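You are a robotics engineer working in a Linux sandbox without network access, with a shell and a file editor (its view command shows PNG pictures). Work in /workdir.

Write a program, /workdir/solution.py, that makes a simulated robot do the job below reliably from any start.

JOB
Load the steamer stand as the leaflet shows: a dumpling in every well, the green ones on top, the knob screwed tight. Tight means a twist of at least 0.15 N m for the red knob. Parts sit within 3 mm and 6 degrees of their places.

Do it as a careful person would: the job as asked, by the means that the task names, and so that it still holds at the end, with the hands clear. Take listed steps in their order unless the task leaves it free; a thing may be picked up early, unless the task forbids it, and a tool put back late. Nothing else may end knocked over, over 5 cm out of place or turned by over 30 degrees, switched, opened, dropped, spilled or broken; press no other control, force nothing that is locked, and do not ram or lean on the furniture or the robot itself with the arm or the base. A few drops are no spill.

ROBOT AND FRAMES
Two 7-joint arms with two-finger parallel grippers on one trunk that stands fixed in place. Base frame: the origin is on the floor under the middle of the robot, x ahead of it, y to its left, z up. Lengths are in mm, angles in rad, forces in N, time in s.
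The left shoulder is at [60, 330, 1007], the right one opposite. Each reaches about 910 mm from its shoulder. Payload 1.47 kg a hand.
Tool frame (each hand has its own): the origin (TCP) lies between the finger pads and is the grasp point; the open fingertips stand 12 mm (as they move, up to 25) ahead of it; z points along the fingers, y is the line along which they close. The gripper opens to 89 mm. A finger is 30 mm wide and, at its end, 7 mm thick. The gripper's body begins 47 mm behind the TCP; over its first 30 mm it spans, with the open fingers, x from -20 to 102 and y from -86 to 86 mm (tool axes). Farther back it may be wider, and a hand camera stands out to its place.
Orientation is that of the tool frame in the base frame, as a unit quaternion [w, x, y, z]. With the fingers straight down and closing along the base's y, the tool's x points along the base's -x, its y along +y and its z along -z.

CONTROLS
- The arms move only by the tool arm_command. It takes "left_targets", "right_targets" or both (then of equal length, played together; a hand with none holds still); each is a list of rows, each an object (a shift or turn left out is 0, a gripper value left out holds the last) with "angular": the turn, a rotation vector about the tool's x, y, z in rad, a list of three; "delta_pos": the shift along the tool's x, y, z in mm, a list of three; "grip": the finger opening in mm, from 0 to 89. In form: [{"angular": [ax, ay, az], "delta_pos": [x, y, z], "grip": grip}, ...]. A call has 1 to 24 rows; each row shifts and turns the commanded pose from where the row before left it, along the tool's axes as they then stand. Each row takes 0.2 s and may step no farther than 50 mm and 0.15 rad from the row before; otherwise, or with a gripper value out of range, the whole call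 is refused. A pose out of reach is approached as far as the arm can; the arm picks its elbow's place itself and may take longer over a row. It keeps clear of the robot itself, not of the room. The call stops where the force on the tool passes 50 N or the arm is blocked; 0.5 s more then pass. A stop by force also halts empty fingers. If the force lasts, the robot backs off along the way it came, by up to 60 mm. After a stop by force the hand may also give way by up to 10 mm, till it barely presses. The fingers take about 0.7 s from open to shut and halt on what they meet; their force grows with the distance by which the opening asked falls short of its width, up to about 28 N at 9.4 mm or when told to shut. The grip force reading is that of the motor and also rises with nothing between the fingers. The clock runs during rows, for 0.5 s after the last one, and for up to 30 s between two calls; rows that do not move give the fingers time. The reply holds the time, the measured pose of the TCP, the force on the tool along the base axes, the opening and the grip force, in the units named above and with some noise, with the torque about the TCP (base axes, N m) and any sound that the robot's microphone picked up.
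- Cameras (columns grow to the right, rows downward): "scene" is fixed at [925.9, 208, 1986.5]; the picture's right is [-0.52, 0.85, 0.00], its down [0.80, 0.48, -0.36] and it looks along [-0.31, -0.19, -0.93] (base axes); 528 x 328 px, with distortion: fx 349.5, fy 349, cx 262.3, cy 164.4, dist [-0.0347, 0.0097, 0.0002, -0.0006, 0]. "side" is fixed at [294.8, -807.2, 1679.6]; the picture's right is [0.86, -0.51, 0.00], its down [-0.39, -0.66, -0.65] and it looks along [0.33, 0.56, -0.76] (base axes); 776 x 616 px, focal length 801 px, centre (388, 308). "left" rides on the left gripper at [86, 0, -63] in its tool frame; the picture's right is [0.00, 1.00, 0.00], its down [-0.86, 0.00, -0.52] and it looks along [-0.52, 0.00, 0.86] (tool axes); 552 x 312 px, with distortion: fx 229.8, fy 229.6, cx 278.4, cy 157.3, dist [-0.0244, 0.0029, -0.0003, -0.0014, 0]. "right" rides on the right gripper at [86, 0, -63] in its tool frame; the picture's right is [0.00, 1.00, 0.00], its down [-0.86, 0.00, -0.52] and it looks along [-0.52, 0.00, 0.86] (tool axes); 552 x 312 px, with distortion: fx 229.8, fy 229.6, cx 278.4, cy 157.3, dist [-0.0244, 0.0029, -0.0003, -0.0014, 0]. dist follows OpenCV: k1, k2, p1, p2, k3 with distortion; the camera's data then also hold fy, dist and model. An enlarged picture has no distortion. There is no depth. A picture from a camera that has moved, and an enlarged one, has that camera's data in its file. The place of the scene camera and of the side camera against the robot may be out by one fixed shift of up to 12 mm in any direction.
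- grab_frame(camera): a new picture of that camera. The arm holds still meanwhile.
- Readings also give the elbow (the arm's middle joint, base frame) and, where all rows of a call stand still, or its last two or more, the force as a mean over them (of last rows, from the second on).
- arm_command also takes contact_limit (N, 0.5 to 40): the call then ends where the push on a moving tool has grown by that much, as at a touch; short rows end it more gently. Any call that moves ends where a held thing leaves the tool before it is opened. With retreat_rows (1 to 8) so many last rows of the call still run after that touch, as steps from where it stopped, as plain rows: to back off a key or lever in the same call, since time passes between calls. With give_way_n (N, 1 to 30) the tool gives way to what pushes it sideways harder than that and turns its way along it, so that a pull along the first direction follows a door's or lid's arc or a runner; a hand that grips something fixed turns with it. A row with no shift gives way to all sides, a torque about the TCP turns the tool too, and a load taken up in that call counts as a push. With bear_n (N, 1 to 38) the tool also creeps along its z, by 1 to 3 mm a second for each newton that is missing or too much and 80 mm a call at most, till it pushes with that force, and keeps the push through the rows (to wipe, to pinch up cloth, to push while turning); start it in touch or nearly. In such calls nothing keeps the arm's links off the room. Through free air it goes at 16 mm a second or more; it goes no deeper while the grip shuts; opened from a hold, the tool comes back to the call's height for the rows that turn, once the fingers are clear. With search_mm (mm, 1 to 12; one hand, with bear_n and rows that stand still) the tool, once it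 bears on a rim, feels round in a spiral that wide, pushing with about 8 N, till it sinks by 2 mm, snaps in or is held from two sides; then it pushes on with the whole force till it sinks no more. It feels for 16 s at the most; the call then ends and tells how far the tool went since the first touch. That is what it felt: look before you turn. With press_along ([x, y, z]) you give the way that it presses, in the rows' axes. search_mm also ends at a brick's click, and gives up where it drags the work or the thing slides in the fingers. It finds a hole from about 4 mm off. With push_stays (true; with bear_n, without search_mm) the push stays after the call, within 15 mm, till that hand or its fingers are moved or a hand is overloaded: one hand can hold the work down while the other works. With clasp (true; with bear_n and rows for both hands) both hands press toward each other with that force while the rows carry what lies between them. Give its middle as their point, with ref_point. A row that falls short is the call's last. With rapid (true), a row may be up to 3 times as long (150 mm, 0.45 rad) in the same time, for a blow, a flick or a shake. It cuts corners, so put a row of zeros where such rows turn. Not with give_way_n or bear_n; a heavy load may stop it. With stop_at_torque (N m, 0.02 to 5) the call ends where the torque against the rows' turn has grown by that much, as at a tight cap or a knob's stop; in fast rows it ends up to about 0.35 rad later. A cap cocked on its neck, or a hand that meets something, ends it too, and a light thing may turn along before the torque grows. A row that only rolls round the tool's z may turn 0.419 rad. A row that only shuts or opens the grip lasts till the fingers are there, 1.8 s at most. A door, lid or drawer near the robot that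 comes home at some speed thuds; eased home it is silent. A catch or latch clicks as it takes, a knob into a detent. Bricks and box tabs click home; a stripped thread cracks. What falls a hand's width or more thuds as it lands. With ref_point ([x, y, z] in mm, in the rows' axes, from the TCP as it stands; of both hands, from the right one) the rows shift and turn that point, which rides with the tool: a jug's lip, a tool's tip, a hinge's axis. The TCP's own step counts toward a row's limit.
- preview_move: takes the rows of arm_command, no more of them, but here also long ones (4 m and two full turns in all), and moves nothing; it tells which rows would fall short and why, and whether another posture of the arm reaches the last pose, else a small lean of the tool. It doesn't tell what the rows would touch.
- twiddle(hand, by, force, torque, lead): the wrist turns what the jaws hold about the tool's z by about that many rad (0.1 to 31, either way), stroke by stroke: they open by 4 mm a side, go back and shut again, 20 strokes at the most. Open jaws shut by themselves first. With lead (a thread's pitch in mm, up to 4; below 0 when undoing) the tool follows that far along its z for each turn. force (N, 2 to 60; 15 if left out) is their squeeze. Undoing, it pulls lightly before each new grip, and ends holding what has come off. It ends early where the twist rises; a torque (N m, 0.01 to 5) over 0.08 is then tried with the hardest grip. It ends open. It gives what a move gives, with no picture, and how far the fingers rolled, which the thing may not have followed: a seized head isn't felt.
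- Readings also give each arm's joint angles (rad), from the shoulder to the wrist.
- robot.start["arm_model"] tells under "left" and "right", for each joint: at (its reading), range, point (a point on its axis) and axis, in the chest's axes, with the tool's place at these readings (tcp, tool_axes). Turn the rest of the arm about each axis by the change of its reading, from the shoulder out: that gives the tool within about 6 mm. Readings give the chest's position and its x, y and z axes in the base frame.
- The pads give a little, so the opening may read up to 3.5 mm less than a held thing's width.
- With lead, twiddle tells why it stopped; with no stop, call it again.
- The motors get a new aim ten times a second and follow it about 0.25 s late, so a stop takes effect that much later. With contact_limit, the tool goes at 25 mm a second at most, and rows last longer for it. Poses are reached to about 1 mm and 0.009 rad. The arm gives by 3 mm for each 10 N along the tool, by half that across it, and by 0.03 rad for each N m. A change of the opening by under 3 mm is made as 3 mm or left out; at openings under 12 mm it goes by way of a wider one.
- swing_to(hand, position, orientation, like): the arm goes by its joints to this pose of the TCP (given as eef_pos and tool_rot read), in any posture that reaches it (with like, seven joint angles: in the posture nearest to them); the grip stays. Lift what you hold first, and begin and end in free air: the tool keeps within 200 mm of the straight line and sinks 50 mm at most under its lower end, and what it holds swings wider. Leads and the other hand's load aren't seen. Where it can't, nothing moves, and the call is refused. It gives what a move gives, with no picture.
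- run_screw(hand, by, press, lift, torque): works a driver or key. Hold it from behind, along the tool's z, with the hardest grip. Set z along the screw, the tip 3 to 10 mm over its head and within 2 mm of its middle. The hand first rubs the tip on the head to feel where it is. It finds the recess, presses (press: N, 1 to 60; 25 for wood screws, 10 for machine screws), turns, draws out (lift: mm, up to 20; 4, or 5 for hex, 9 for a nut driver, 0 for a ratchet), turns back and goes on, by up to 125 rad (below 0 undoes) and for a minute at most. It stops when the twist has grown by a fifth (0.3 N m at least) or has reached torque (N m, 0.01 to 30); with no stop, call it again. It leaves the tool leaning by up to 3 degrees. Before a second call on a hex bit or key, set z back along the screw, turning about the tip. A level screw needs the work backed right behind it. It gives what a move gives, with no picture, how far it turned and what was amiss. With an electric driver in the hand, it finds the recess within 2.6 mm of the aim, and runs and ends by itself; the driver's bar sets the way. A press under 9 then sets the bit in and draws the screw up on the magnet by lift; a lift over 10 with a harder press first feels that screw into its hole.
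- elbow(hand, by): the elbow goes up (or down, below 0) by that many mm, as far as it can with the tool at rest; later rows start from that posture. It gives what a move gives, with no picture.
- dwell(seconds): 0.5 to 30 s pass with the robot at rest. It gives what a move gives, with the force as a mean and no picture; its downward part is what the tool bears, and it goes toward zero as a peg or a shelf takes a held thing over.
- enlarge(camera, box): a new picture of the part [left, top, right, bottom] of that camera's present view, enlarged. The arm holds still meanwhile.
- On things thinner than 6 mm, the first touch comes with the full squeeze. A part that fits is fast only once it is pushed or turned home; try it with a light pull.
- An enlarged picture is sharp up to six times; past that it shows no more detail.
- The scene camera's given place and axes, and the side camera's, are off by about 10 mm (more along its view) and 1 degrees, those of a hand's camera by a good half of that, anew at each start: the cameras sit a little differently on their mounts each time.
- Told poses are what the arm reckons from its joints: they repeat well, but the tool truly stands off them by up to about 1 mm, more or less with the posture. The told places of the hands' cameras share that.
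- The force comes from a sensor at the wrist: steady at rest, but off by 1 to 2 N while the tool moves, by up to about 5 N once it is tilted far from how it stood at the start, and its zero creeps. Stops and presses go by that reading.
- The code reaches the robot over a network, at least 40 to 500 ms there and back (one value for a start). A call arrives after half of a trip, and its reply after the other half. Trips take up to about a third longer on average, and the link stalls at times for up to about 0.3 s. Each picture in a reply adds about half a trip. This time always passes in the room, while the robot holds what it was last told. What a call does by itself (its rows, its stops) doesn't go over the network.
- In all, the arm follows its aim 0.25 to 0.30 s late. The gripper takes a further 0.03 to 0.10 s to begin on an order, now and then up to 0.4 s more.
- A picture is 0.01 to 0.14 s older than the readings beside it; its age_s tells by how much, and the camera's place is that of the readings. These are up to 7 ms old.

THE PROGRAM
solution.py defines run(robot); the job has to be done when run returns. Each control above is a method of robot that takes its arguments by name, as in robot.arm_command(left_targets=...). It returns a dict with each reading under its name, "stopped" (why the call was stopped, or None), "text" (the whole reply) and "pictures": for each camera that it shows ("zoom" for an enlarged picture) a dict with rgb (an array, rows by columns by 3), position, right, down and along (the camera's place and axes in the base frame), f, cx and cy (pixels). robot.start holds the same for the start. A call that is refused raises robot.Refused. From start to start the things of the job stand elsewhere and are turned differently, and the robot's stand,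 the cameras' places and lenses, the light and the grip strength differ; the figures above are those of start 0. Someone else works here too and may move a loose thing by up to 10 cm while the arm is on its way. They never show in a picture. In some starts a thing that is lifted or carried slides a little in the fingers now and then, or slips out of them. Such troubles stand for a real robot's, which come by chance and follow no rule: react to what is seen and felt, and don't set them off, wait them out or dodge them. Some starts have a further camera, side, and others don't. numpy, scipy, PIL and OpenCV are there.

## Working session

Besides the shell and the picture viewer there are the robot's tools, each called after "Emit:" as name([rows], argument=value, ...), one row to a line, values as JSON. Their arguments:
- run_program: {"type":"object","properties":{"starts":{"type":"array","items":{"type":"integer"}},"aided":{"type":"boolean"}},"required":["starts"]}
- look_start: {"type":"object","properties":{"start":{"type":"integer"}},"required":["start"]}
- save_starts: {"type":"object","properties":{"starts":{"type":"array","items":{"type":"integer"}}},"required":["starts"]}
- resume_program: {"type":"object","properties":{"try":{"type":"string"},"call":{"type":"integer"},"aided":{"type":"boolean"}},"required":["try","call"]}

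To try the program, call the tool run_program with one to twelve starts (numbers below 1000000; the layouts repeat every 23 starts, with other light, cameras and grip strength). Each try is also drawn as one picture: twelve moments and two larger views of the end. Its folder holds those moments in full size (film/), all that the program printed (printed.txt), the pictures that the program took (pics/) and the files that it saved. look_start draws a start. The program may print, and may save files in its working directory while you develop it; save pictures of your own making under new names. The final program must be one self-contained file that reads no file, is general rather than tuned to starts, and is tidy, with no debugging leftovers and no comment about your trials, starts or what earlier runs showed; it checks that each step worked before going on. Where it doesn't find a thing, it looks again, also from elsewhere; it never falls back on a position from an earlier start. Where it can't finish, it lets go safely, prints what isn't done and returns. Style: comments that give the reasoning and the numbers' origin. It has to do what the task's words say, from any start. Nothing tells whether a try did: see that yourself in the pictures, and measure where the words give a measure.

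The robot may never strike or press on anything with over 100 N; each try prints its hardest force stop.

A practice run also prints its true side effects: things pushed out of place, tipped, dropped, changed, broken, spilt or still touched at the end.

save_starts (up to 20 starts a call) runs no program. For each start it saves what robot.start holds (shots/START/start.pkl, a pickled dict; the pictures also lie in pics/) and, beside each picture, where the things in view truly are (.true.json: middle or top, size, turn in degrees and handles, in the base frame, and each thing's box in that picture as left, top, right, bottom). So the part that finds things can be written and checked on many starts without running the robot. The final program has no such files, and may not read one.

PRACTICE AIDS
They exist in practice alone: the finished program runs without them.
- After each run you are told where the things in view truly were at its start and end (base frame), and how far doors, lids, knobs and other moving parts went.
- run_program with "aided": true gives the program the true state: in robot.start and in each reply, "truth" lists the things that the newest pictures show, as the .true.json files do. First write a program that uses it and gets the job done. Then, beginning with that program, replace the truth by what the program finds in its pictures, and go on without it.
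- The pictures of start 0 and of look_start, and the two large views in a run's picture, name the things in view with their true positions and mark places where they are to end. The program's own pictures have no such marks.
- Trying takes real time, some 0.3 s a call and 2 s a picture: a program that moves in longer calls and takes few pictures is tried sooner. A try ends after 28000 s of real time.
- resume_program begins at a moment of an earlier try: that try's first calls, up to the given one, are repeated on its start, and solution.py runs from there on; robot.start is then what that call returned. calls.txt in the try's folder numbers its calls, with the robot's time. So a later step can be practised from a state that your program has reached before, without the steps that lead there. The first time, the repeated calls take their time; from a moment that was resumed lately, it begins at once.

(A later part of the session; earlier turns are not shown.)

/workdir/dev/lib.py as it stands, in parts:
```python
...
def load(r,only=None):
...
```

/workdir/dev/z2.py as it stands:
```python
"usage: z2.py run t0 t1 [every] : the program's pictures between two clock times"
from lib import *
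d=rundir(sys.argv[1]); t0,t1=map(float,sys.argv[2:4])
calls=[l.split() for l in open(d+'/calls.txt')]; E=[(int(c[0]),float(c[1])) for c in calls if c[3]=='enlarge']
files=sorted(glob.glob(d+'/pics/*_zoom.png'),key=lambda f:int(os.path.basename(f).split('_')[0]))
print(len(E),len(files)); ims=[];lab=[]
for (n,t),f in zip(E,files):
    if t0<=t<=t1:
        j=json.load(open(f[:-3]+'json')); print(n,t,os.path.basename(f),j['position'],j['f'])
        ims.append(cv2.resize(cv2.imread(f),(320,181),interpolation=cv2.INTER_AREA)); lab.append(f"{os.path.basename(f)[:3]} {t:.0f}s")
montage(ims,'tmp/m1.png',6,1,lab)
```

Emit:
run_program(starts=[214,215,216,217,218,219,220,221,222,223])

```text
start 214: the program ran to its end; ended at 1776 s after 934 calls; force stops 0; side effects: none; picture: runs/052_start214/film.png
truly, at the start (base frame, mm): steamer stand middle [628.0, 40.0, 853.0], turned -90.0 degrees; short spacer middle [510.0, 220.0, 780.0], turned -95.0 degrees; steamer plate middle [708.0, 573.0, 777.0], turned 161.0 degrees; wheat dumpling middle [702.0, -117.0, 783.0], turned 171.0 degrees; wheat dumpling middle [662.0, -415.0, 783.0], turned 5.0 degrees; wheat dumpling middle [529.0, -116.0, 783.0], turned -82.0 degrees; wheat dumpling middle [613.0, -296.0, 783.0], turned -89.0 degrees; long spacer middle [722.0, 15.0, 788.0], turned 102.0 degrees; steamer plate middle [566.0, 352.0, 777.0], turned -70.0 degrees; wheat dumpling middle [728.0, -412.0, 783.0], turned -79.0 degrees; wheat dumpling middle [529.0, -198.0, 783.0], turned 97.0 degrees; wheat dumpling middle [700.0, -250.0, 783.0], turned -14.0 degrees; wheat dumpling middle [689.0, -352.0, 783.0], turned 65.0 degrees; long spacer middle [496.0, -69.0, 788.0], turned 117.0 degrees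; steamer plate middle [650.0, 204.0, 777.0], turned -50.0 degrees; spinach dumpling middle [608.0, -414.0, 783.0], turned -1.0 degrees
truly, at the end (base frame, mm): steamer stand middle [627.0, 40.0, 853.0], turned -90.0 degrees; short spacer middle [627.0, 40.0, 792.0], turned -105.0 degrees; steamer plate middle [627.0, 41.0, 903.0], turned 93.0 degrees; wheat dumpling middle [658.0, 11.0, 821.0], turned -149.0 degrees; wheat dumpling middle [598.0, 10.0, 867.0], turned 40.0 degrees; wheat dumpling middle [656.0, 73.0, 867.0], turned -114.0 degrees; wheat dumpling middle [597.0, 9.0, 821.0], turned -69.0 degrees; long spacer middle [627.0, 40.0, 830.0], turned 67.0 degrees; steamer plate middle [627.0, 41.0, 857.0], turned -87.0 degrees; wheat dumpling middle [595.0, 70.0, 867.0], turned -39.0 degrees; wheat dumpling middle [659.0, 13.0, 867.0], turned 126.0 degrees; wheat dumpling middle [657.0, 72.0, 821.0], turned -23.0 degrees; wheat dumpling middle [595.0, 69.0, 821.0], turned 115.0 degrees; long spacer middle [626.0, 41.0, 876.0], turned 114.0 degrees; steamer plate middle [627.0, 40.0, 811.0], turned -88.0 degrees; spinach dumpling middle [596.0, 70.0, 913.0], turned 50.0 degrees
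Step 4: a part slipped out of the fingers.
Step 4: a part slipped out of the fingers.
The stand is loaded and its knob is tight.

start 215: the program ran to its end; ended at 1373 s after 849 calls; force stops 0; side effects: none; picture: runs/052_start215/film.png
truly, at the start (base frame, mm): steamer stand middle [628.0, -60.0, 853.0], turned -90.0 degrees; short spacer middle [494.0, -191.0, 780.0], turned 178.0 degrees; steamer plate middle [603.0, 461.0, 777.0], turned -23.0 degrees; wheat dumpling middle [639.0, -184.0, 783.0], turned -6.0 degrees; wheat dumpling middle [568.0, -164.0, 783.0], turned -175.0 degrees; wheat dumpling middle [543.0, -230.0, 783.0], turned 91.0 degrees; wheat dumpling middle [679.0, -295.0, 783.0], turned 50.0 degrees; long spacer middle [766.0, -144.0, 769.0], turned 97.0 degrees; steamer plate middle [566.0, 252.0, 777.0], turned -70.0 degrees; wheat dumpling middle [710.0, -503.0, 783.0], turned -50.0 degrees; wheat dumpling middle [540.0, -320.0, 783.0], turned -154.0 degrees; wheat dumpling middle [675.0, -399.0, 783.0], turned -171.0 degrees; wheat dumpling middle [609.0, -246.0, 783.0], turned -101.0 degrees; long spacer middle [495.0, -80.0, 788.0], turned -170.0 degrees; steamer plate middle [650.0, 104.0, 777.0], turned -50.0 degrees; spinach dumpling middle [536.0, -386.0, 783.0], turned -81.0 degrees
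truly, at the end (base frame, mm): steamer stand middle [629.0, -61.0, 853.0], turned -97.0 degrees; short spacer middle [629.0, -61.0, 792.0], turned 176.0 degrees; steamer plate middle [629.0, -62.0, 903.0], turned -97.0 degrees; wheat dumpling middle [657.0, -94.0, 821.0], turned 0.0 degrees; wheat dumpling middle [664.0, -34.0, 821.0], turned 178.0 degrees; wheat dumpling middle [603.0, -27.0, 821.0], turned 104.0 degrees; wheat dumpling middle [596.0, -88.0, 821.0], turned 63.0 degrees; long spacer middle [629.0, -62.0, 876.0], turned 15.0 degrees; steamer plate middle [629.0, -61.0, 857.0], turned -97.0 degrees; wheat dumpling middle [602.0, -28.0, 867.0], turned -2.0 degrees; wheat dumpling middle [663.0, -35.0, 867.0], turned -120.0 degrees; wheat dumpling middle [655.0, -95.0, 867.0], turned -138.0 degrees; wheat dumpling middle [596.0, -88.0, 867.0], turned -103.0 degrees; long spacer middle [630.0, -61.0, 830.0], turned 180.0 degrees; steamer plate middle [630.0, -61.0, 811.0], turned -97.0 degrees; spinach dumpling middle [664.0, -35.0, 913.0], turned -53.0 degrees
Step 5: a wheat dumpling is not where it was.
The stand is loaded and its knob is tight.

start 216: the program ran to its end; ended at 1411 s after 814 calls; force stops 0; side effects: none; picture: runs/052_start216/film.png
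truly, at the start (base frame, mm): steamer stand middle [578.0, -10.0, 853.0], turned -90.0 degrees; short spacer middle [558.0, -147.0, 780.0], turned 127.0 degrees; steamer plate middle [530.0, 497.0, 777.0], turned 12.0 degrees; wheat dumpling middle [630.0, -201.0, 783.0], turned 73.0 degrees; wheat dumpling middle [591.0, -353.0, 783.0], turned 58.0 degrees; wheat dumpling middle [466.0, -210.0, 783.0], turned -169.0 degrees; wheat dumpling middle [675.0, -266.0, 783.0], turned -49.0 degrees; long spacer middle [480.0, -385.0, 788.0], turned 111.0 degrees; steamer plate middle [516.0, 302.0, 777.0], turned -70.0 degrees; wheat dumpling middle [634.0, -530.0, 774.0], turned -151.0 degrees; wheat dumpling middle [490.0, -270.0, 783.0], turned -154.0 degrees; wheat dumpling middle [459.0, -442.0, 783.0], turned 77.0 degrees; wheat dumpling middle [559.0, -196.0, 783.0], turned -101.0 degrees; long spacer middle [460.0, 3.0, 788.0], turned 32.0 degrees; steamer plate middle [600.0, 154.0, 777.0], turned -50.0 degrees; spinach dumpling middle [461.0, -139.0, 783.0], turned 76.0 degrees
truly, at the end (base frame, mm): steamer stand middle [578.0, -9.0, 853.0], turned -93.0 degrees; short spacer middle [578.0, -9.0, 914.0], turned 154.0 degrees; steamer plate middle [578.0, -9.0, 903.0], turned -4.0 degrees; wheat dumpling middle [606.0, -41.0, 821.0], turned 110.0 degrees; wheat dumpling middle [611.0, 19.0, 867.0], turned 90.0 degrees; wheat dumpling middle [549.0, 22.0, 821.0], turned -153.0 degrees; wheat dumpling middle [550.0, 23.0, 867.0], turned -17.0 degrees; long spacer middle [578.0, -10.0, 876.0], turned 164.0 degrees; steamer plate middle [578.0, -9.0, 857.0], turned -94.0 degrees; wheat dumpling middle [546.0, -38.0, 867.0], turned 43.0 degrees; wheat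 dumpling middle [545.0, -38.0, 821.0], turned -117.0 degrees; wheat dumpling middle [606.0, -41.0, 867.0], turned 113.0 degrees; wheat dumpling middle [609.0, 19.0, 821.0], turned -175.0 degrees; long spacer middle [578.0, -9.0, 830.0], turned 24.0 degrees; steamer plate middle [577.0, -9.0, 811.0], turned 86.0 degrees; spinach dumpling middle [611.0, 18.0, 913.0], turned 113.0 degrees
The stand is loaded and its knob is tight.

start 217: the program ran to its end; ended at 1409 s after 825 calls; force stops 0; side effects: none; picture: runs/052_start217/film.png
truly, at the start (base frame, mm): steamer stand middle [678.0, 40.0, 853.0], turned -90.0 degrees; short spacer middle [558.0, 176.0, 780.0], turned 156.0 degrees; steamer plate middle [743.0, 565.0, 777.0], turned 47.0 degrees; wheat dumpling middle [730.0, -151.0, 783.0], turned 73.0 degrees; wheat dumpling middle [659.0, -291.0, 783.0], turned 71.0 degrees; wheat dumpling middle [587.0, -151.0, 783.0], turned 104.0 degrees; wheat dumpling middle [764.0, -258.0, 783.0], turned 31.0 degrees; long spacer middle [546.0, 20.0, 788.0], turned -152.0 degrees; steamer plate middle [616.0, 352.0, 777.0], turned -70.0 degrees; wheat dumpling middle [635.0, -369.0, 783.0], turned -139.0 degrees; wheat dumpling middle [648.0, -110.0, 783.0], turned -83.0 degrees; wheat dumpling middle [753.0, -331.0, 783.0], turned -23.0 degrees; wheat dumpling middle [562.0, -86.0, 783.0], turned -156.0 degrees; long spacer middle [571.0, -214.0, 788.0], turned 47.0 degrees; steamer plate middle [700.0, 204.0, 777.0], turned -50.0 degrees; spinach dumpling middle [556.0, -312.0, 783.0], turned 77.0 degrees
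truly, at the end (base frame, mm): steamer stand middle [680.0, 40.0, 853.0], turned -94.0 degrees; short spacer middle [680.0, 40.0, 792.0], turned 139.0 degrees; steamer plate middle [680.0, 41.0, 903.0], turned 85.0 degrees; wheat dumpling middle [714.0, 68.0, 821.0], turned -2.0 degrees; wheat dumpling middle [709.0, 9.0, 867.0], turned 64.0 degrees; wheat dumpling middle [647.0, 12.0, 821.0], turned 171.0 degrees; wheat dumpling middle [653.0, 72.0, 821.0], turned 2.0 degrees; long spacer middle [680.0, 40.0, 830.0], turned -161.0 degrees; steamer plate middle [680.0, 41.0, 857.0], turned -94.0 degrees; wheat dumpling middle [714.0, 69.0, 867.0], turned -96.0 degrees; wheat dumpling middle [648.0, 13.0, 867.0], turned -77.0 degrees; wheat dumpling middle [653.0, 74.0, 867.0], turned 8.0 degrees; wheat dumpling middle [709.0, 8.0, 821.0], turned -159.0 degrees; long spacer middle [680.0, 41.0, 876.0], turned 52.0 degrees; steamer plate middle [680.0, 40.0, 811.0], turned -94.0 degrees; spinach dumpling middle [708.0, 9.0, 913.0], turned 103.0 degrees
Step 14: a part slipped out of the fingers.
The stand is loaded and its knob is tight.

start 218: the program ran to its end; ended at 1335 s after 742 calls; force stops 0; side effects: none; picture: runs/052_start218/film.png
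truly, at the start (base frame, mm): steamer stand middle [628.0, -10.0, 853.0], turned -90.0 degrees; short spacer middle [547.0, -129.0, 780.0], turned 6.0 degrees; steamer plate middle [603.0, 514.0, 777.0], turned 151.0 degrees; wheat dumpling middle [680.0, -201.0, 783.0], turned 73.0 degrees; wheat dumpling middle [609.0, -341.0, 783.0], turned 71.0 degrees; wheat dumpling middle [537.0, -201.0, 783.0], turned 104.0 degrees; wheat dumpling middle [676.0, -268.0, 783.0], turned 137.0 degrees; long spacer middle [498.0, -135.0, 788.0], turned 162.0 degrees; steamer plate middle [566.0, 302.0, 777.0], turned -70.0 degrees; wheat dumpling middle [512.0, -443.0, 783.0], turned 116.0 degrees; wheat dumpling middle [540.0, -270.0, 783.0], turned -154.0 degrees; wheat dumpling middle [614.0, -178.0, 783.0], turned -142.0 degrees; wheat dumpling middle [516.0, -24.0, 783.0], turned 31.0 degrees; long spacer middle [725.0, -72.0, 788.0], turned 142.0 degrees; steamer plate middle [650.0, 154.0, 777.0], turned -50.0 degrees; spinach dumpling middle [536.0, -336.0, 783.0], turned -81.0 degrees
truly, at the end (base frame, mm): steamer stand middle [628.0, -8.0, 853.0], turned -92.0 degrees; short spacer middle [628.0, -8.0, 914.0], turned -37.0 degrees; steamer plate middle [628.0, -9.0, 903.0], turned 88.0 degrees; wheat dumpling middle [598.0, 23.0, 821.0], turned 91.0 degrees; wheat dumpling middle [600.0, 23.0, 867.0], turned 105.0 degrees; wheat dumpling middle [597.0, -37.0, 821.0], turned 127.0 degrees; wheat dumpling middle [661.0, 21.0, 867.0], turned 154.0 degrees; long spacer middle [628.0, -8.0, 830.0], turned 152.0 degrees; steamer plate middle [628.0, -8.0, 857.0], turned -92.0 degrees; wheat dumpling middle [598.0, -38.0, 867.0], turned 154.0 degrees; wheat dumpling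 middle [657.0, -39.0, 867.0], turned -166.0 degrees; wheat dumpling middle [657.0, -39.0, 821.0], turned -119.0 degrees; wheat dumpling middle [659.0, 21.0, 821.0], turned 49.0 degrees; long spacer middle [628.0, -9.0, 876.0], turned 155.0 degrees; steamer plate middle [628.0, -8.0, 811.0], turned -92.0 degrees; spinach dumpling middle [660.0, 20.0, 913.0], turned -43.0 degrees
The stand is loaded and its knob is tight.

start 219: the program ran to its end; ended at 1619 s after 824 calls; force stops 0; side effects: none; picture: runs/052_start219/film.png
truly, at the start (base frame, mm): steamer stand middle [578.0, -10.0, 853.0], turned -90.0 degrees; short spacer middle [514.0, -118.0, 780.0], turned -106.0 degrees; steamer plate middle [600.0, 450.0, 777.0], turned -90.0 degrees; wheat dumpling middle [465.0, -409.0, 783.0], turned 167.0 degrees; wheat dumpling middle [522.0, -489.0, 779.0], turned 173.0 degrees; wheat dumpling middle [450.0, -250.0, 783.0], turned 66.0 degrees; wheat dumpling middle [650.0, -467.0, 783.0], turned -79.0 degrees; long spacer middle [467.0, 147.0, 788.0], turned 173.0 degrees; steamer plate middle [516.0, 302.0, 777.0], turned -70.0 degrees; wheat dumpling middle [627.0, -244.0, 783.0], turned 30.0 degrees; wheat dumpling middle [694.0, -349.0, 778.0], turned 94.0 degrees; wheat dumpling middle [481.0, -169.0, 783.0], turned 120.0 degrees; wheat dumpling middle [545.0, -194.0, 783.0], turned 168.0 degrees; long spacer middle [594.0, -338.0, 788.0], turned 77.0 degrees; steamer plate middle [600.0, 154.0, 777.0], turned -50.0 degrees; spinach dumpling middle [486.0, -336.0, 783.0], turned -81.0 degrees
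truly, at the end (base frame, mm): steamer stand middle [578.0, -11.0, 853.0], turned -92.0 degrees; short spacer middle [578.0, -11.0, 792.0], turned -99.0 degrees; steamer plate middle [578.0, -12.0, 903.0], turned -93.0 degrees; wheat dumpling middle [609.0, 18.0, 867.0], turned -155.0 degrees; wheat dumpling middle [545.0, -41.0, 867.0], turned -160.0 degrees; wheat dumpling middle [546.0, -40.0, 821.0], turned 88.0 degrees; wheat dumpling middle [607.0, -43.0, 867.0], turned -43.0 degrees; long spacer middle [578.0, -12.0, 830.0], turned 155.0 degrees; steamer plate middle [578.0, -11.0, 857.0], turned -93.0 degrees; wheat dumpling middle [548.0, 21.0, 821.0], turned 32.0 degrees; wheat dumpling middle [549.0, 21.0, 867.0], turned 58.0 degrees; wheat dumpling middle [608.0, 17.0, 821.0], turned 137.0 degrees; wheat dumpling middle [606.0, -43.0, 821.0], turned 175.0 degrees; long spacer middle [578.0, -11.0, 876.0], turned 96.0 degrees; steamer plate middle [577.0, -11.0, 811.0], turned -93.0 degrees; spinach dumpling middle [607.0, -43.0, 913.0], turned -49.0 degrees
The stand is loaded and its knob is tight.

start 220: the program ran to its end; ended at 1655 s after 940 calls; force stops 0; side effects: none; picture: runs/052_start220/film.png
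truly, at the start (base frame, mm): steamer stand middle [578.0, -10.0, 853.0], turned -90.0 degrees; short spacer middle [457.0, -188.0, 780.0], turned 85.0 degrees; steamer plate middle [600.0, 450.0, 777.0], turned -90.0 degrees; wheat dumpling middle [678.0, -15.0, 783.0], turned -4.0 degrees; wheat dumpling middle [493.0, -491.0, 779.0], turned -113.0 degrees; wheat dumpling middle [462.0, -49.0, 783.0], turned -108.0 degrees; wheat dumpling middle [619.0, -180.0, 783.0], turned 143.0 degrees; long spacer middle [564.0, -329.0, 788.0], turned -160.0 degrees; steamer plate middle [516.0, 302.0, 777.0], turned -70.0 degrees; wheat dumpling middle [573.0, -450.0, 783.0], turned 61.0 degrees; wheat dumpling middle [490.0, -270.0, 783.0], turned -154.0 degrees; wheat dumpling middle [629.0, -337.0, 783.0], turned -145.0 degrees; wheat dumpling middle [521.0, -192.0, 783.0], turned -153.0 degrees; long spacer middle [671.0, -194.0, 788.0], turned -97.0 degrees; steamer plate middle [600.0, 154.0, 777.0], turned -50.0 degrees; spinach dumpling middle [486.0, -336.0, 783.0], turned -81.0 degrees
truly, at the end (base frame, mm): steamer stand middle [578.0, -11.0, 853.0], turned -91.0 degrees; short spacer middle [578.0, -11.0, 914.0], turned 108.0 degrees; steamer plate middle [579.0, -11.0, 903.0], turned -92.0 degrees; wheat dumpling middle [609.0, -41.0, 867.0], turned -29.0 degrees; wheat dumpling middle [548.0, -41.0, 867.0], turned -59.0 degrees; wheat dumpling middle [609.0, 19.0, 821.0], turned -119.0 degrees; wheat dumpling middle [608.0, -41.0, 821.0], turned 167.0 degrees; long spacer middle [578.0, -11.0, 876.0], turned -128.0 degrees; steamer plate middle [579.0, -11.0, 857.0], turned -91.0 degrees; wheat dumpling middle [610.0, 19.0, 867.0], turned 96.0 degrees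; wheat dumpling middle [549.0, 21.0, 821.0], turned -135.0 degrees; wheat dumpling middle [548.0, -40.0, 821.0], turned -106.0 degrees; wheat dumpling middle [550.0, 20.0, 867.0], turned -134.0 degrees; long spacer middle [579.0, -10.0, 830.0], turned -57.0 degrees; steamer plate middle [578.0, -10.0, 811.0], turned 89.0 degrees; spinach dumpling middle [611.0, 19.0, 913.0], turned -42.0 degrees
Step 12: a wheat dumpling is not where it was.
Step 16: the fingers missed the green dumpling.
The stand is loaded and its knob is tight.

start 221: the program ran to its end; ended at 1443 s after 721 calls; force stops 0; side effects: none; picture: runs/052_start221/film.png
truly, at the start (base frame, mm): steamer stand middle [628.0, -10.0, 853.0], turned -90.0 degrees; short spacer middle [518.0, -120.0, 780.0], turned -90.0 degrees; steamer plate middle [729.0, 506.0, 777.0], turned 76.0 degrees; wheat dumpling middle [512.0, -180.0, 783.0], turned -70.0 degrees; wheat dumpling middle [609.0, -341.0, 783.0], turned 71.0 degrees; wheat dumpling middle [615.0, -191.0, 783.0], turned -76.0 degrees; wheat dumpling middle [676.0, -268.0, 783.0], turned 137.0 degrees; long spacer middle [608.0, -120.0, 788.0], turned -90.0 degrees; steamer plate middle [566.0, 302.0, 777.0], turned -70.0 degrees; wheat dumpling middle [618.0, -430.0, 783.0], turned 107.0 degrees; wheat dumpling middle [523.0, -42.0, 783.0], turned -21.0 degrees; wheat dumpling middle [679.0, -337.0, 783.0], turned -145.0 degrees; wheat dumpling middle [743.0, -255.0, 779.0], turned 2.0 degrees; long spacer middle [543.0, -262.0, 788.0], turned 68.0 degrees; steamer plate middle [650.0, 154.0, 777.0], turned -50.0 degrees; spinach dumpling middle [536.0, -336.0, 783.0], turned -81.0 degrees
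truly, at the end (base frame, mm): steamer stand middle [629.0, -11.0, 853.0], turned -93.0 degrees; short spacer middle [630.0, -11.0, 792.0], turned -69.0 degrees; steamer plate middle [629.0, -11.0, 903.0], turned -4.0 degrees; wheat dumpling middle [602.0, 21.0, 821.0], turned -64.0 degrees; wheat dumpling middle [659.0, -43.0, 867.0], turned 103.0 degrees; wheat dumpling middle [658.0, -42.0, 821.0], turned -69.0 degrees; wheat dumpling middle [599.0, -38.0, 821.0], turned 154.0 degrees; long spacer middle [630.0, -10.0, 830.0], turned 107.0 degrees; steamer plate middle [630.0, -11.0, 857.0], turned -94.0 degrees; wheat dumpling middle [601.0, 21.0, 867.0], turned 153.0 degrees; wheat dumpling middle [662.0, 18.0, 821.0], turned -19.0 degrees; wheat dumpling middle [662.0, 17.0, 867.0], turned -108.0 degrees; wheat dumpling middle [598.0, -39.0, 867.0], turned -30.0 degrees; long spacer middle [629.0, -11.0, 876.0], turned 79.0 degrees; steamer plate middle [630.0, -10.0, 811.0], turned -93.0 degrees; spinach dumpling middle [661.0, 17.0, 913.0], turned -50.0 degrees
The stand is loaded and its knob is tight.

start 222: the program ran to its end; ended at 632 s after 432 calls; force stops 0; side effects: none; picture: runs/052_start222/film.png
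truly, at the start (base frame, mm): steamer stand middle [628.0, -60.0, 853.0], turned -90.0 degrees; short spacer middle [543.0, -200.0, 780.0], turned -49.0 degrees; steamer plate middle [689.0, 474.0, 777.0], turned 81.0 degrees; wheat dumpling middle [726.0, -320.0, 783.0], turned 46.0 degrees; wheat dumpling middle [609.0, -391.0, 783.0], turned 71.0 degrees; wheat dumpling middle [537.0, -251.0, 783.0], turned 104.0 degrees; wheat dumpling middle [698.0, -386.0, 783.0], turned -99.0 degrees; long spacer middle [499.0, 83.0, 788.0], turned -37.0 degrees; steamer plate middle [566.0, 252.0, 777.0], turned -70.0 degrees; wheat dumpling middle [518.0, -531.0, 779.0], turned 102.0 degrees; wheat dumpling middle [540.0, -320.0, 783.0], turned -154.0 degrees; wheat dumpling middle [514.0, -93.0, 783.0], turned 7.0 degrees; wheat dumpling middle [636.0, -234.0, 783.0], turned 13.0 degrees; long spacer middle [653.0, -170.0, 788.0], turned -90.0 degrees; steamer plate middle [650.0, 104.0, 777.0], turned -50.0 degrees; spinach dumpling middle [536.0, -386.0, 783.0], turned -81.0 degrees
truly, at the end (base frame, mm): steamer stand middle [628.0, -60.0, 853.0], turned -90.0 degrees; short spacer middle [543.0, -200.0, 780.0], turned -49.0 degrees; steamer plate middle [689.0, 474.0, 777.0], turned 81.0 degrees; wheat dumpling middle [658.0, -89.0, 867.0], turned 71.0 degrees; wheat dumpling middle [598.0, -29.0, 867.0], turned 110.0 degrees; wheat dumpling middle [598.0, -30.0, 821.0], turned 144.0 degrees; wheat dumpling middle [659.0, -29.0, 867.0], turned -74.0 degrees; long spacer middle [499.0, 83.0, 788.0], turned -37.0 degrees; steamer plate middle [629.0, -60.0, 857.0], turned -90.0 degrees; wheat dumpling middle [518.0, -531.0, 779.0], turned 101.0 degrees; wheat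 dumpling middle [598.0, -90.0, 822.0], turned -163.0 degrees; wheat dumpling middle [658.0, -30.0, 821.0], turned 21.0 degrees; wheat dumpling middle [659.0, -90.0, 821.0], turned 38.0 degrees; long spacer middle [628.0, -60.0, 830.0], turned -75.0 degrees; steamer plate middle [628.0, -60.0, 811.0], turned -90.0 degrees; spinach dumpling middle [536.0, -386.0, 783.0], turned -81.0 degrees
Step 12: a pose was out of reach.
Step 12: a pose was out of reach.
Step 12: a pose was out of reach.
Step 12: a pose was out of reach.
Step 12: a pose was out of reach.
Step 12: a pose was out of reach.
Step 12: a pose was out of reach.
Step 12: a pose was out of reach.
Step 12: a pose was out of reach.
Step 12: a pose was out of reach.
Step 12: a pose was out of reach.
Step 12: a pose was out of reach.
Step 12: a pose was out of reach.
Step 12: a pose was out of reach.
Step 12: a pose was out of reach.
Step 12: a pose was out of reach.
Step 12: a pose was out of reach.
Step 12: a pose was out of reach.
Step 12: a pose was out of reach.
Step 12: a pose was out of reach.
Step 12: a pose was out of reach.
Step 12: a pose was out of reach.
Step 12: a pose was out of reach.
Step 12: a pose was out of reach.
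Not finished: the wheat dumpling could not be put on.
Still to go on: wheat dumpling, long spacer, plate, green dumpling, green dumpling, green dumpling, green dumpling, short spacer, knob.
While clearing away: a pose was out of reach.

start 223: the program ran to its end; ended at 1486 s after 803 calls; force stops 0; side effects: none; picture: runs/052_start223/film.png
truly, at the start (base frame, mm): steamer stand middle [628.0, -10.0, 853.0], turned -90.0 degrees; short spacer middle [717.0, -76.0, 780.0], turned 83.0 degrees; steamer plate middle [643.0, 515.0, 777.0], turned -96.0 degrees; wheat dumpling middle [537.0, -261.0, 783.0], turned 96.0 degrees; wheat dumpling middle [744.0, -465.0, 778.0], turned -170.0 degrees; wheat dumpling middle [743.0, -257.0, 778.0], turned 97.0 degrees; wheat dumpling middle [597.0, -272.0, 783.0], turned 39.0 degrees; long spacer middle [517.0, -63.0, 788.0], turned -17.0 degrees; steamer plate middle [566.0, 302.0, 777.0], turned -70.0 degrees; wheat dumpling middle [663.0, -207.0, 783.0], turned 151.0 degrees; wheat dumpling middle [628.0, -113.0, 783.0], turned 95.0 degrees; wheat dumpling middle [679.0, -337.0, 783.0], turned -145.0 degrees; wheat dumpling middle [533.0, -170.0, 783.0], turned -85.0 degrees; long spacer middle [730.0, -38.0, 788.0], turned 146.0 degrees; steamer plate middle [650.0, 154.0, 777.0], turned -50.0 degrees; spinach dumpling middle [520.0, -352.0, 783.0], turned -157.0 degrees
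truly, at the end (base frame, mm): steamer stand middle [628.0, -10.0, 853.0], turned -91.0 degrees; short spacer middle [627.0, -10.0, 792.0], turned 95.0 degrees; steamer plate middle [628.0, -10.0, 903.0], turned 179.0 degrees; wheat dumpling middle [597.0, -41.0, 821.0], turned 121.0 degrees; wheat dumpling middle [597.0, -39.0, 867.0], turned -146.0 degrees; wheat dumpling middle [597.0, 20.0, 867.0], turned 40.0 degrees; wheat dumpling middle [597.0, 21.0, 821.0], turned 58.0 degrees; long spacer middle [628.0, -11.0, 830.0], turned -23.0 degrees; steamer plate middle [628.0, -10.0, 857.0], turned -91.0 degrees; wheat dumpling middle [659.0, -41.0, 867.0], turned -159.0 degrees; wheat dumpling middle [658.0, 19.0, 821.0], turned 40.0 degrees; wheat dumpling middle [659.0, 19.0, 867.0], turned -106.0 degrees; wheat dumpling middle [657.0, -41.0, 821.0], turned -78.0 degrees; long spacer middle [627.0, -10.0, 876.0], turned 111.0 degrees; steamer plate middle [627.0, -11.0, 811.0], turned -90.0 degrees; spinach dumpling middle [658.0, -40.0, 913.0], turned -138.0 degrees
Step 5: the fingers missed the wheat dumpling.
The stand is loaded and its knob is tight.
```

```bash
cd /workdir; sed -n '385,432p' runs/052_start222/calls.txt | awk '{printf "%s:%s:%s ", $1,$2,substr($4,1,3)} END {print ""}'; ls runs/052_start222/film; python3 dev/z2.py 052_start222 560 640
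```

```text
385:571.7:arm 386:572.6:arm 387:575.5:arm 388:576.7:arm 389:578.8:arm 390:578.8:enl 391:579.1:enl 392:580.4:arm 393:581.4:arm 394:582.5:arm 395:584.7:arm 396:585.8:arm 397:587.4:arm 398:587.5:enl 399:588.8:arm 400:591.8:arm 401:593.0:elb 402:594.6:arm 403:594.7:enl 404:597.2:arm 405:598.4:arm 406:598.5:enl 407:604.4:arm 408:606.7:arm 409:607.8:arm 410:609.0:arm 411:610.0:arm 412:611.1:arm 413:612.3:arm 414:613.3:arm 415:614.4:arm 416:615.4:arm 417:616.5:arm 418:617.5:arm 419:618.7:arm 420:619.7:arm 421:620.8:arm 422:622.1:arm 423:623.2:arm 424:624.2:arm 425:625.3:arm 426:626.4:arm 427:627.4:arm 428:628.4:arm 429:629.5:arm 430:630.5:arm 431:631.5:arm 432:632.4:arm 
00_0s.png
01_22s.png
02_44s.png
03_82s.png
04_118s.png
05_149s.png
06_188s.png
07_243s.png
08_302s.png
09_417s.png
10_521s.png
11_632s.png
91 91
380 563.2 425_zoom.png [632.6, -478.8, 935.1] 858.4
390 578.8 436_zoom.png [668.9, -86.7, 994.0] 298.4
391 579.1 437_zoom.png [668.9, -86.8, 993.9] 621.9
398 587.5 444_zoom.png [666.7, -86.3, 1018.4] 868.8
403 594.7 449_zoom.png [472.5, -683.3, 832.3] 727.6
406 598.5 452_zoom.png [360.3, -568.6, 831.9] 727.0
```

View /workdir/runs/052_start222/film.png

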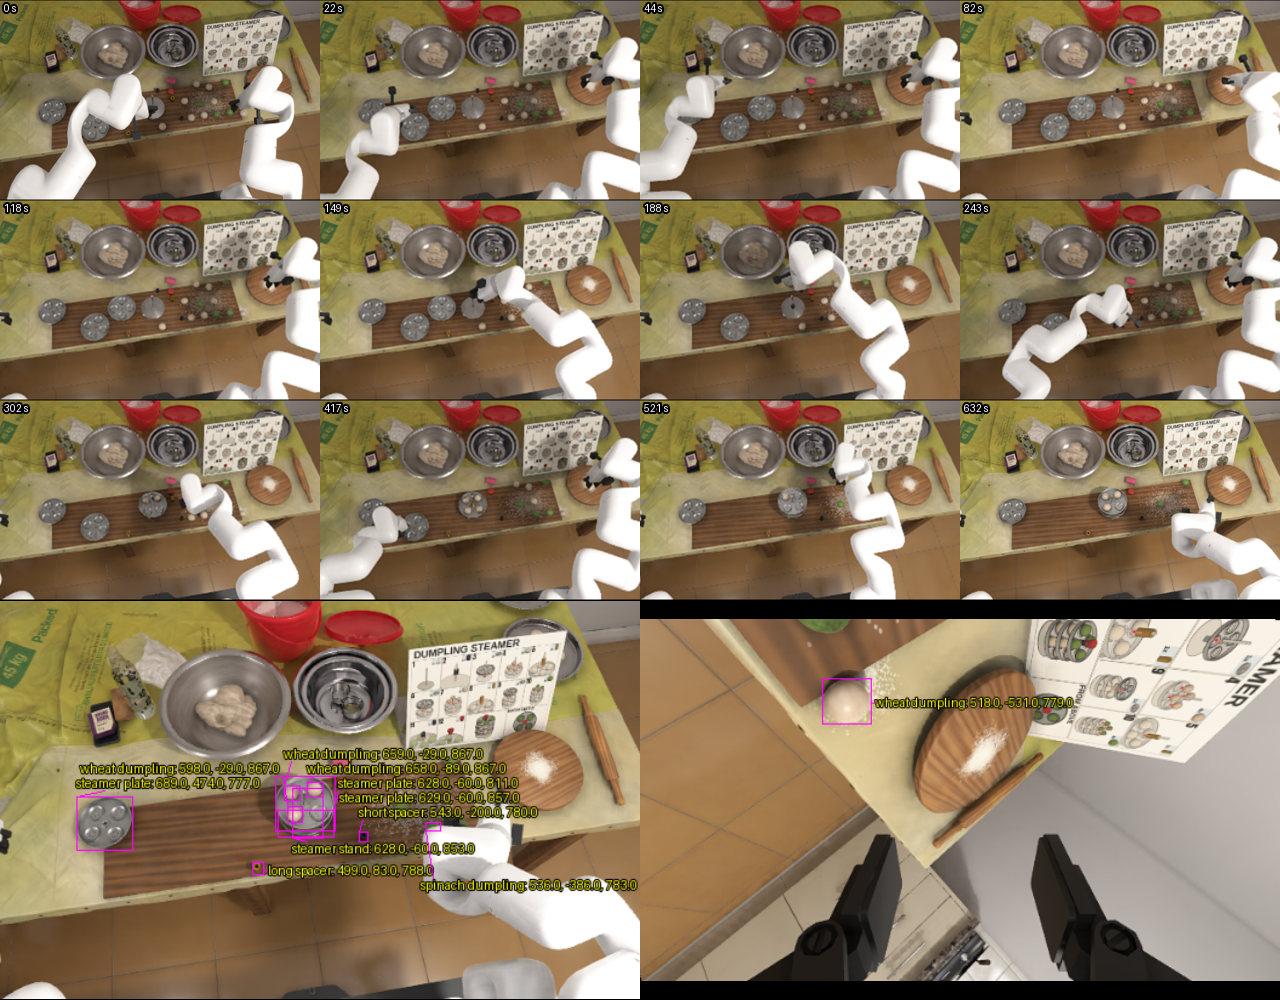

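```bash
cd /workdir && cat > solution.py <<'E'
import numpy as np
from scipy.spatial.transform import Rotation
def run(robot):
    r = robot.start
    print([l[:260] for l in r['text'].split('\n') if 'reach' in l or 'stopped' in l or l.startswith(('right_eef', 'right_tool', 'right_joint', 'right_elbow'))])
    w, x, y, z = r['right_tool_rot']; R = Rotation.from_quat([x, y, z, w]).as_matrix()
    print(R.round(2).T.tolist())
    for name, d in ('up', [0, 0, 80]), ('out', [60, 0, 60]), ('back', -80 * R[:, 2]):
        print(name, robot.preview_move(right_targets=[{'delta_pos': (R.T @ d).tolist()}])['text'][:420])
    for by in 150, -150:
        r = robot.elbow(hand='right', by=by); print(by, r['right_joint angles'], r['right_elbow'], r['right_eef_pos'], r['stopped'])
E
python3 -c "
import pickle; s=pickle.load(open('shots/0/start.pkl','rb')); print(s['arm_model']['right']['range'])"
```

```text
[[-3.05433, 3.05433], [-2.02458, 2.05949], [-3.05433, 3.05433], [-0.05236, 3.15905], [-3.05433, 3.05433], [-1.65806, 3.10669], [-3.05433, 3.05433]]
```

Emit:
resume_program(try="052_start222", call=407)

```text
start 222: the program ran to its end; ended at 608 s after 5 calls; force stops 0; side effects: none; picture: runs/053_start222/film.png
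truly, at the start (base frame, mm): steamer stand middle [628.0, -60.0, 853.0], turned -90.0 degrees; short spacer middle [543.0, -200.0, 780.0], turned -49.0 degrees; steamer plate middle [689.0, 474.0, 777.0], turned 81.0 degrees; wheat dumpling middle [726.0, -320.0, 783.0], turned 46.0 degrees; wheat dumpling middle [609.0, -391.0, 783.0], turned 71.0 degrees; wheat dumpling middle [537.0, -251.0, 783.0], turned 104.0 degrees; wheat dumpling middle [698.0, -386.0, 783.0], turned -99.0 degrees; long spacer middle [499.0, 83.0, 788.0], turned -37.0 degrees; steamer plate middle [566.0, 252.0, 777.0], turned -70.0 degrees; wheat dumpling middle [518.0, -531.0, 779.0], turned 102.0 degrees; wheat dumpling middle [540.0, -320.0, 783.0], turned -154.0 degrees; wheat dumpling middle [514.0, -93.0, 783.0], turned 7.0 degrees; wheat dumpling middle [636.0, -234.0, 783.0], turned 13.0 degrees; long spacer middle [653.0, -170.0, 788.0], turned -90.0 degrees; steamer plate middle [650.0, 104.0, 777.0], turned -50.0 degrees; spinach dumpling middle [536.0, -386.0, 783.0], turned -81.0 degrees
truly, at the end (base frame, mm): steamer stand middle [628.0, -60.0, 853.0], turned -90.0 degrees; short spacer middle [543.0, -200.0, 780.0], turned -49.0 degrees; steamer plate middle [689.0, 474.0, 777.0], turned 81.0 degrees; wheat dumpling middle [658.0, -89.0, 867.0], turned 71.0 degrees; wheat dumpling middle [598.0, -29.0, 867.0], turned 110.0 degrees; wheat dumpling middle [598.0, -30.0, 821.0], turned 144.0 degrees; wheat dumpling middle [659.0, -29.0, 867.0], turned -74.0 degrees; long spacer middle [499.0, 83.0, 788.0], turned -37.0 degrees; steamer plate middle [629.0, -60.0, 857.0], turned -90.0 degrees; wheat dumpling middle [518.0, -531.0, 779.0], turned 101.0 degrees; wheat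 dumpling middle [598.0, -90.0, 822.0], turned -163.0 degrees; wheat dumpling middle [658.0, -30.0, 821.0], turned 21.0 degrees; wheat dumpling middle [659.0, -90.0, 821.0], turned 38.0 degrees; long spacer middle [628.0, -60.0, 830.0], turned -75.0 degrees; steamer plate middle [628.0, -60.0, 811.0], turned -90.0 degrees; spinach dumpling middle [536.0, -386.0, 783.0], turned -81.0 degrees
['right_eef_pos: [481.4, -500.8, 840.3]', 'right_tool_rot: [0.219, 0.935, 0.207, 0.186]', 'right_joint angles: [0.511, 0.192, -0.585, 2.443, 1.789, -0.22, -2.32]', 'right_elbow: [160.9, -307.1, 1286.1]']
[[0.85, 0.47, 0.26], [0.31, -0.82, 0.49], [0.44, -0.33, -0.83]]
up every row is in reach
out every row is in reach
back every row is in reach
150 [0.508, 0.192, -0.581, 2.443, 1.789, -0.22, -2.32] [160.0, -307.0, 1286.1] [481.6, -500.5, 840.4] None
-150 [-1.33, 0.62, 1.37, 2.452, 1.419, -0.857, -2.271] [153.0, -491.0, 1238.9] [481.6, -501.1, 841.3] None
```

Emit:
resume_program(try="052_start222", call=409)

```text
start 222: the program ran to its end; ended at 610 s after 5 calls; force stops 0; side effects: none; picture: runs/054_start222/film.png
truly, at the start (base frame, mm): steamer stand middle [628.0, -60.0, 853.0], turned -90.0 degrees; short spacer middle [543.0, -200.0, 780.0], turned -49.0 degrees; steamer plate middle [689.0, 474.0, 777.0], turned 81.0 degrees; wheat dumpling middle [726.0, -320.0, 783.0], turned 46.0 degrees; wheat dumpling middle [609.0, -391.0, 783.0], turned 71.0 degrees; wheat dumpling middle [537.0, -251.0, 783.0], turned 104.0 degrees; wheat dumpling middle [698.0, -386.0, 783.0], turned -99.0 degrees; long spacer middle [499.0, 83.0, 788.0], turned -37.0 degrees; steamer plate middle [566.0, 252.0, 777.0], turned -70.0 degrees; wheat dumpling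 middle [518.0, -531.0, 779.0], turned 102.0 degrees; wheat dumpling middle [540.0, -320.0, 783.0], turned -154.0 degrees; wheat dumpling middle [514.0, -93.0, 783.0], turned 7.0 degrees; wheat dumpling middle [636.0, -234.0, 783.0], turned 13.0 degrees; long spacer middle [653.0, -170.0, 788.0], turned -90.0 degrees; steamer plate middle [650.0, 104.0, 777.0], turned -50.0 degrees; spinach dumpling middle [536.0, -386.0, 783.0], turned -81.0 degrees
truly, at the end (base frame, mm): steamer stand middle [628.0, -60.0, 853.0], turned -90.0 degrees; short spacer middle [543.0, -200.0, 780.0], turned -49.0 degrees; steamer plate middle [689.0, 474.0, 777.0], turned 81.0 degrees; wheat dumpling middle [658.0, -89.0, 867.0], turned 71.0 degrees; wheat dumpling middle [598.0, -29.0, 867.0], turned 110.0 degrees; wheat dumpling middle [659.0, -29.0, 867.0], turned -74.0 degrees; long spacer middle [499.0, 83.0, 788.0], turned -37.0 degrees; steamer plate middle [629.0, -60.0, 857.0], turned -90.0 degrees; wheat dumpling middle [518.0, -531.0, 779.0], turned 101.0 degrees; wheat dumpling middle [598.0, -90.0, 822.0], turned -163.0 degrees; wheat dumpling middle [659.0, -90.0, 821.0], turned 38.0 degrees; steamer plate middle [628.0, -60.0, 811.0], turned -90.0 degrees; spinach dumpling middle [536.0, -386.0, 783.0], turned -81.0 degrees; spinach dumpling middle [712.0, -484.0, 783.0], turned -65.0 degrees; spinach dumpling middle [605.0, -317.0, 783.0], turned -39.0 degrees; spinach dumpling middle [536.0, -459.0, 783.0], turned 73.0 degrees
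['right_eef_pos: [485.4, -489.1, 848.4]', 'right_tool_rot: [0.326, 0.739, 0.589, 0.008]', 'right_joint angles: [-0.628, 0.312, 0.728, 2.426, 1.557, -0.709, -3.051]', 'right_elbow: [182.9, -377.1, 1274.1]', 'right hand out of reach, approached as far as the arm can: row 1 (row 1: joint 7 at its end (1 is at the shoulder); short by 33.0 mm and 0.017 rad)']
[[0.31, 0.88, -0.37], [0.87, -0.09, 0.49], [0.4, -0.47, -0.79]]
up right hand would fall short: row 1 (row 1: joint 7 at its end (1 is at the shoulder); short by 72.0 mm and 0.017 rad; another posture of the arm reaches the last pose)
out right hand would fall short: row 1 (row 1: joint 7 at its end (1 is at the shoulder); short by 64.0 mm and 0.035 rad; another posture of the arm reaches the last pose)
back right hand would fall short: row 1 (row 1: joint 7 at its end (1 is at the shoulder); short by 71.0 mm and 0.0 rad; another posture of the arm reaches the last pose)
150 [-0.628, 0.312, 0.726, 2.426, 1.555, -0.709, -3.051] [182.9, -377.1, 1274.1] [485.4, -489.0, 848.2] None
-150 [-0.628, 0.312, 0.726, 2.426, 1.555, -0.709, -3.051] [182.9, -377.1, 1274.1] [485.4, -489.0, 848.3] None
```

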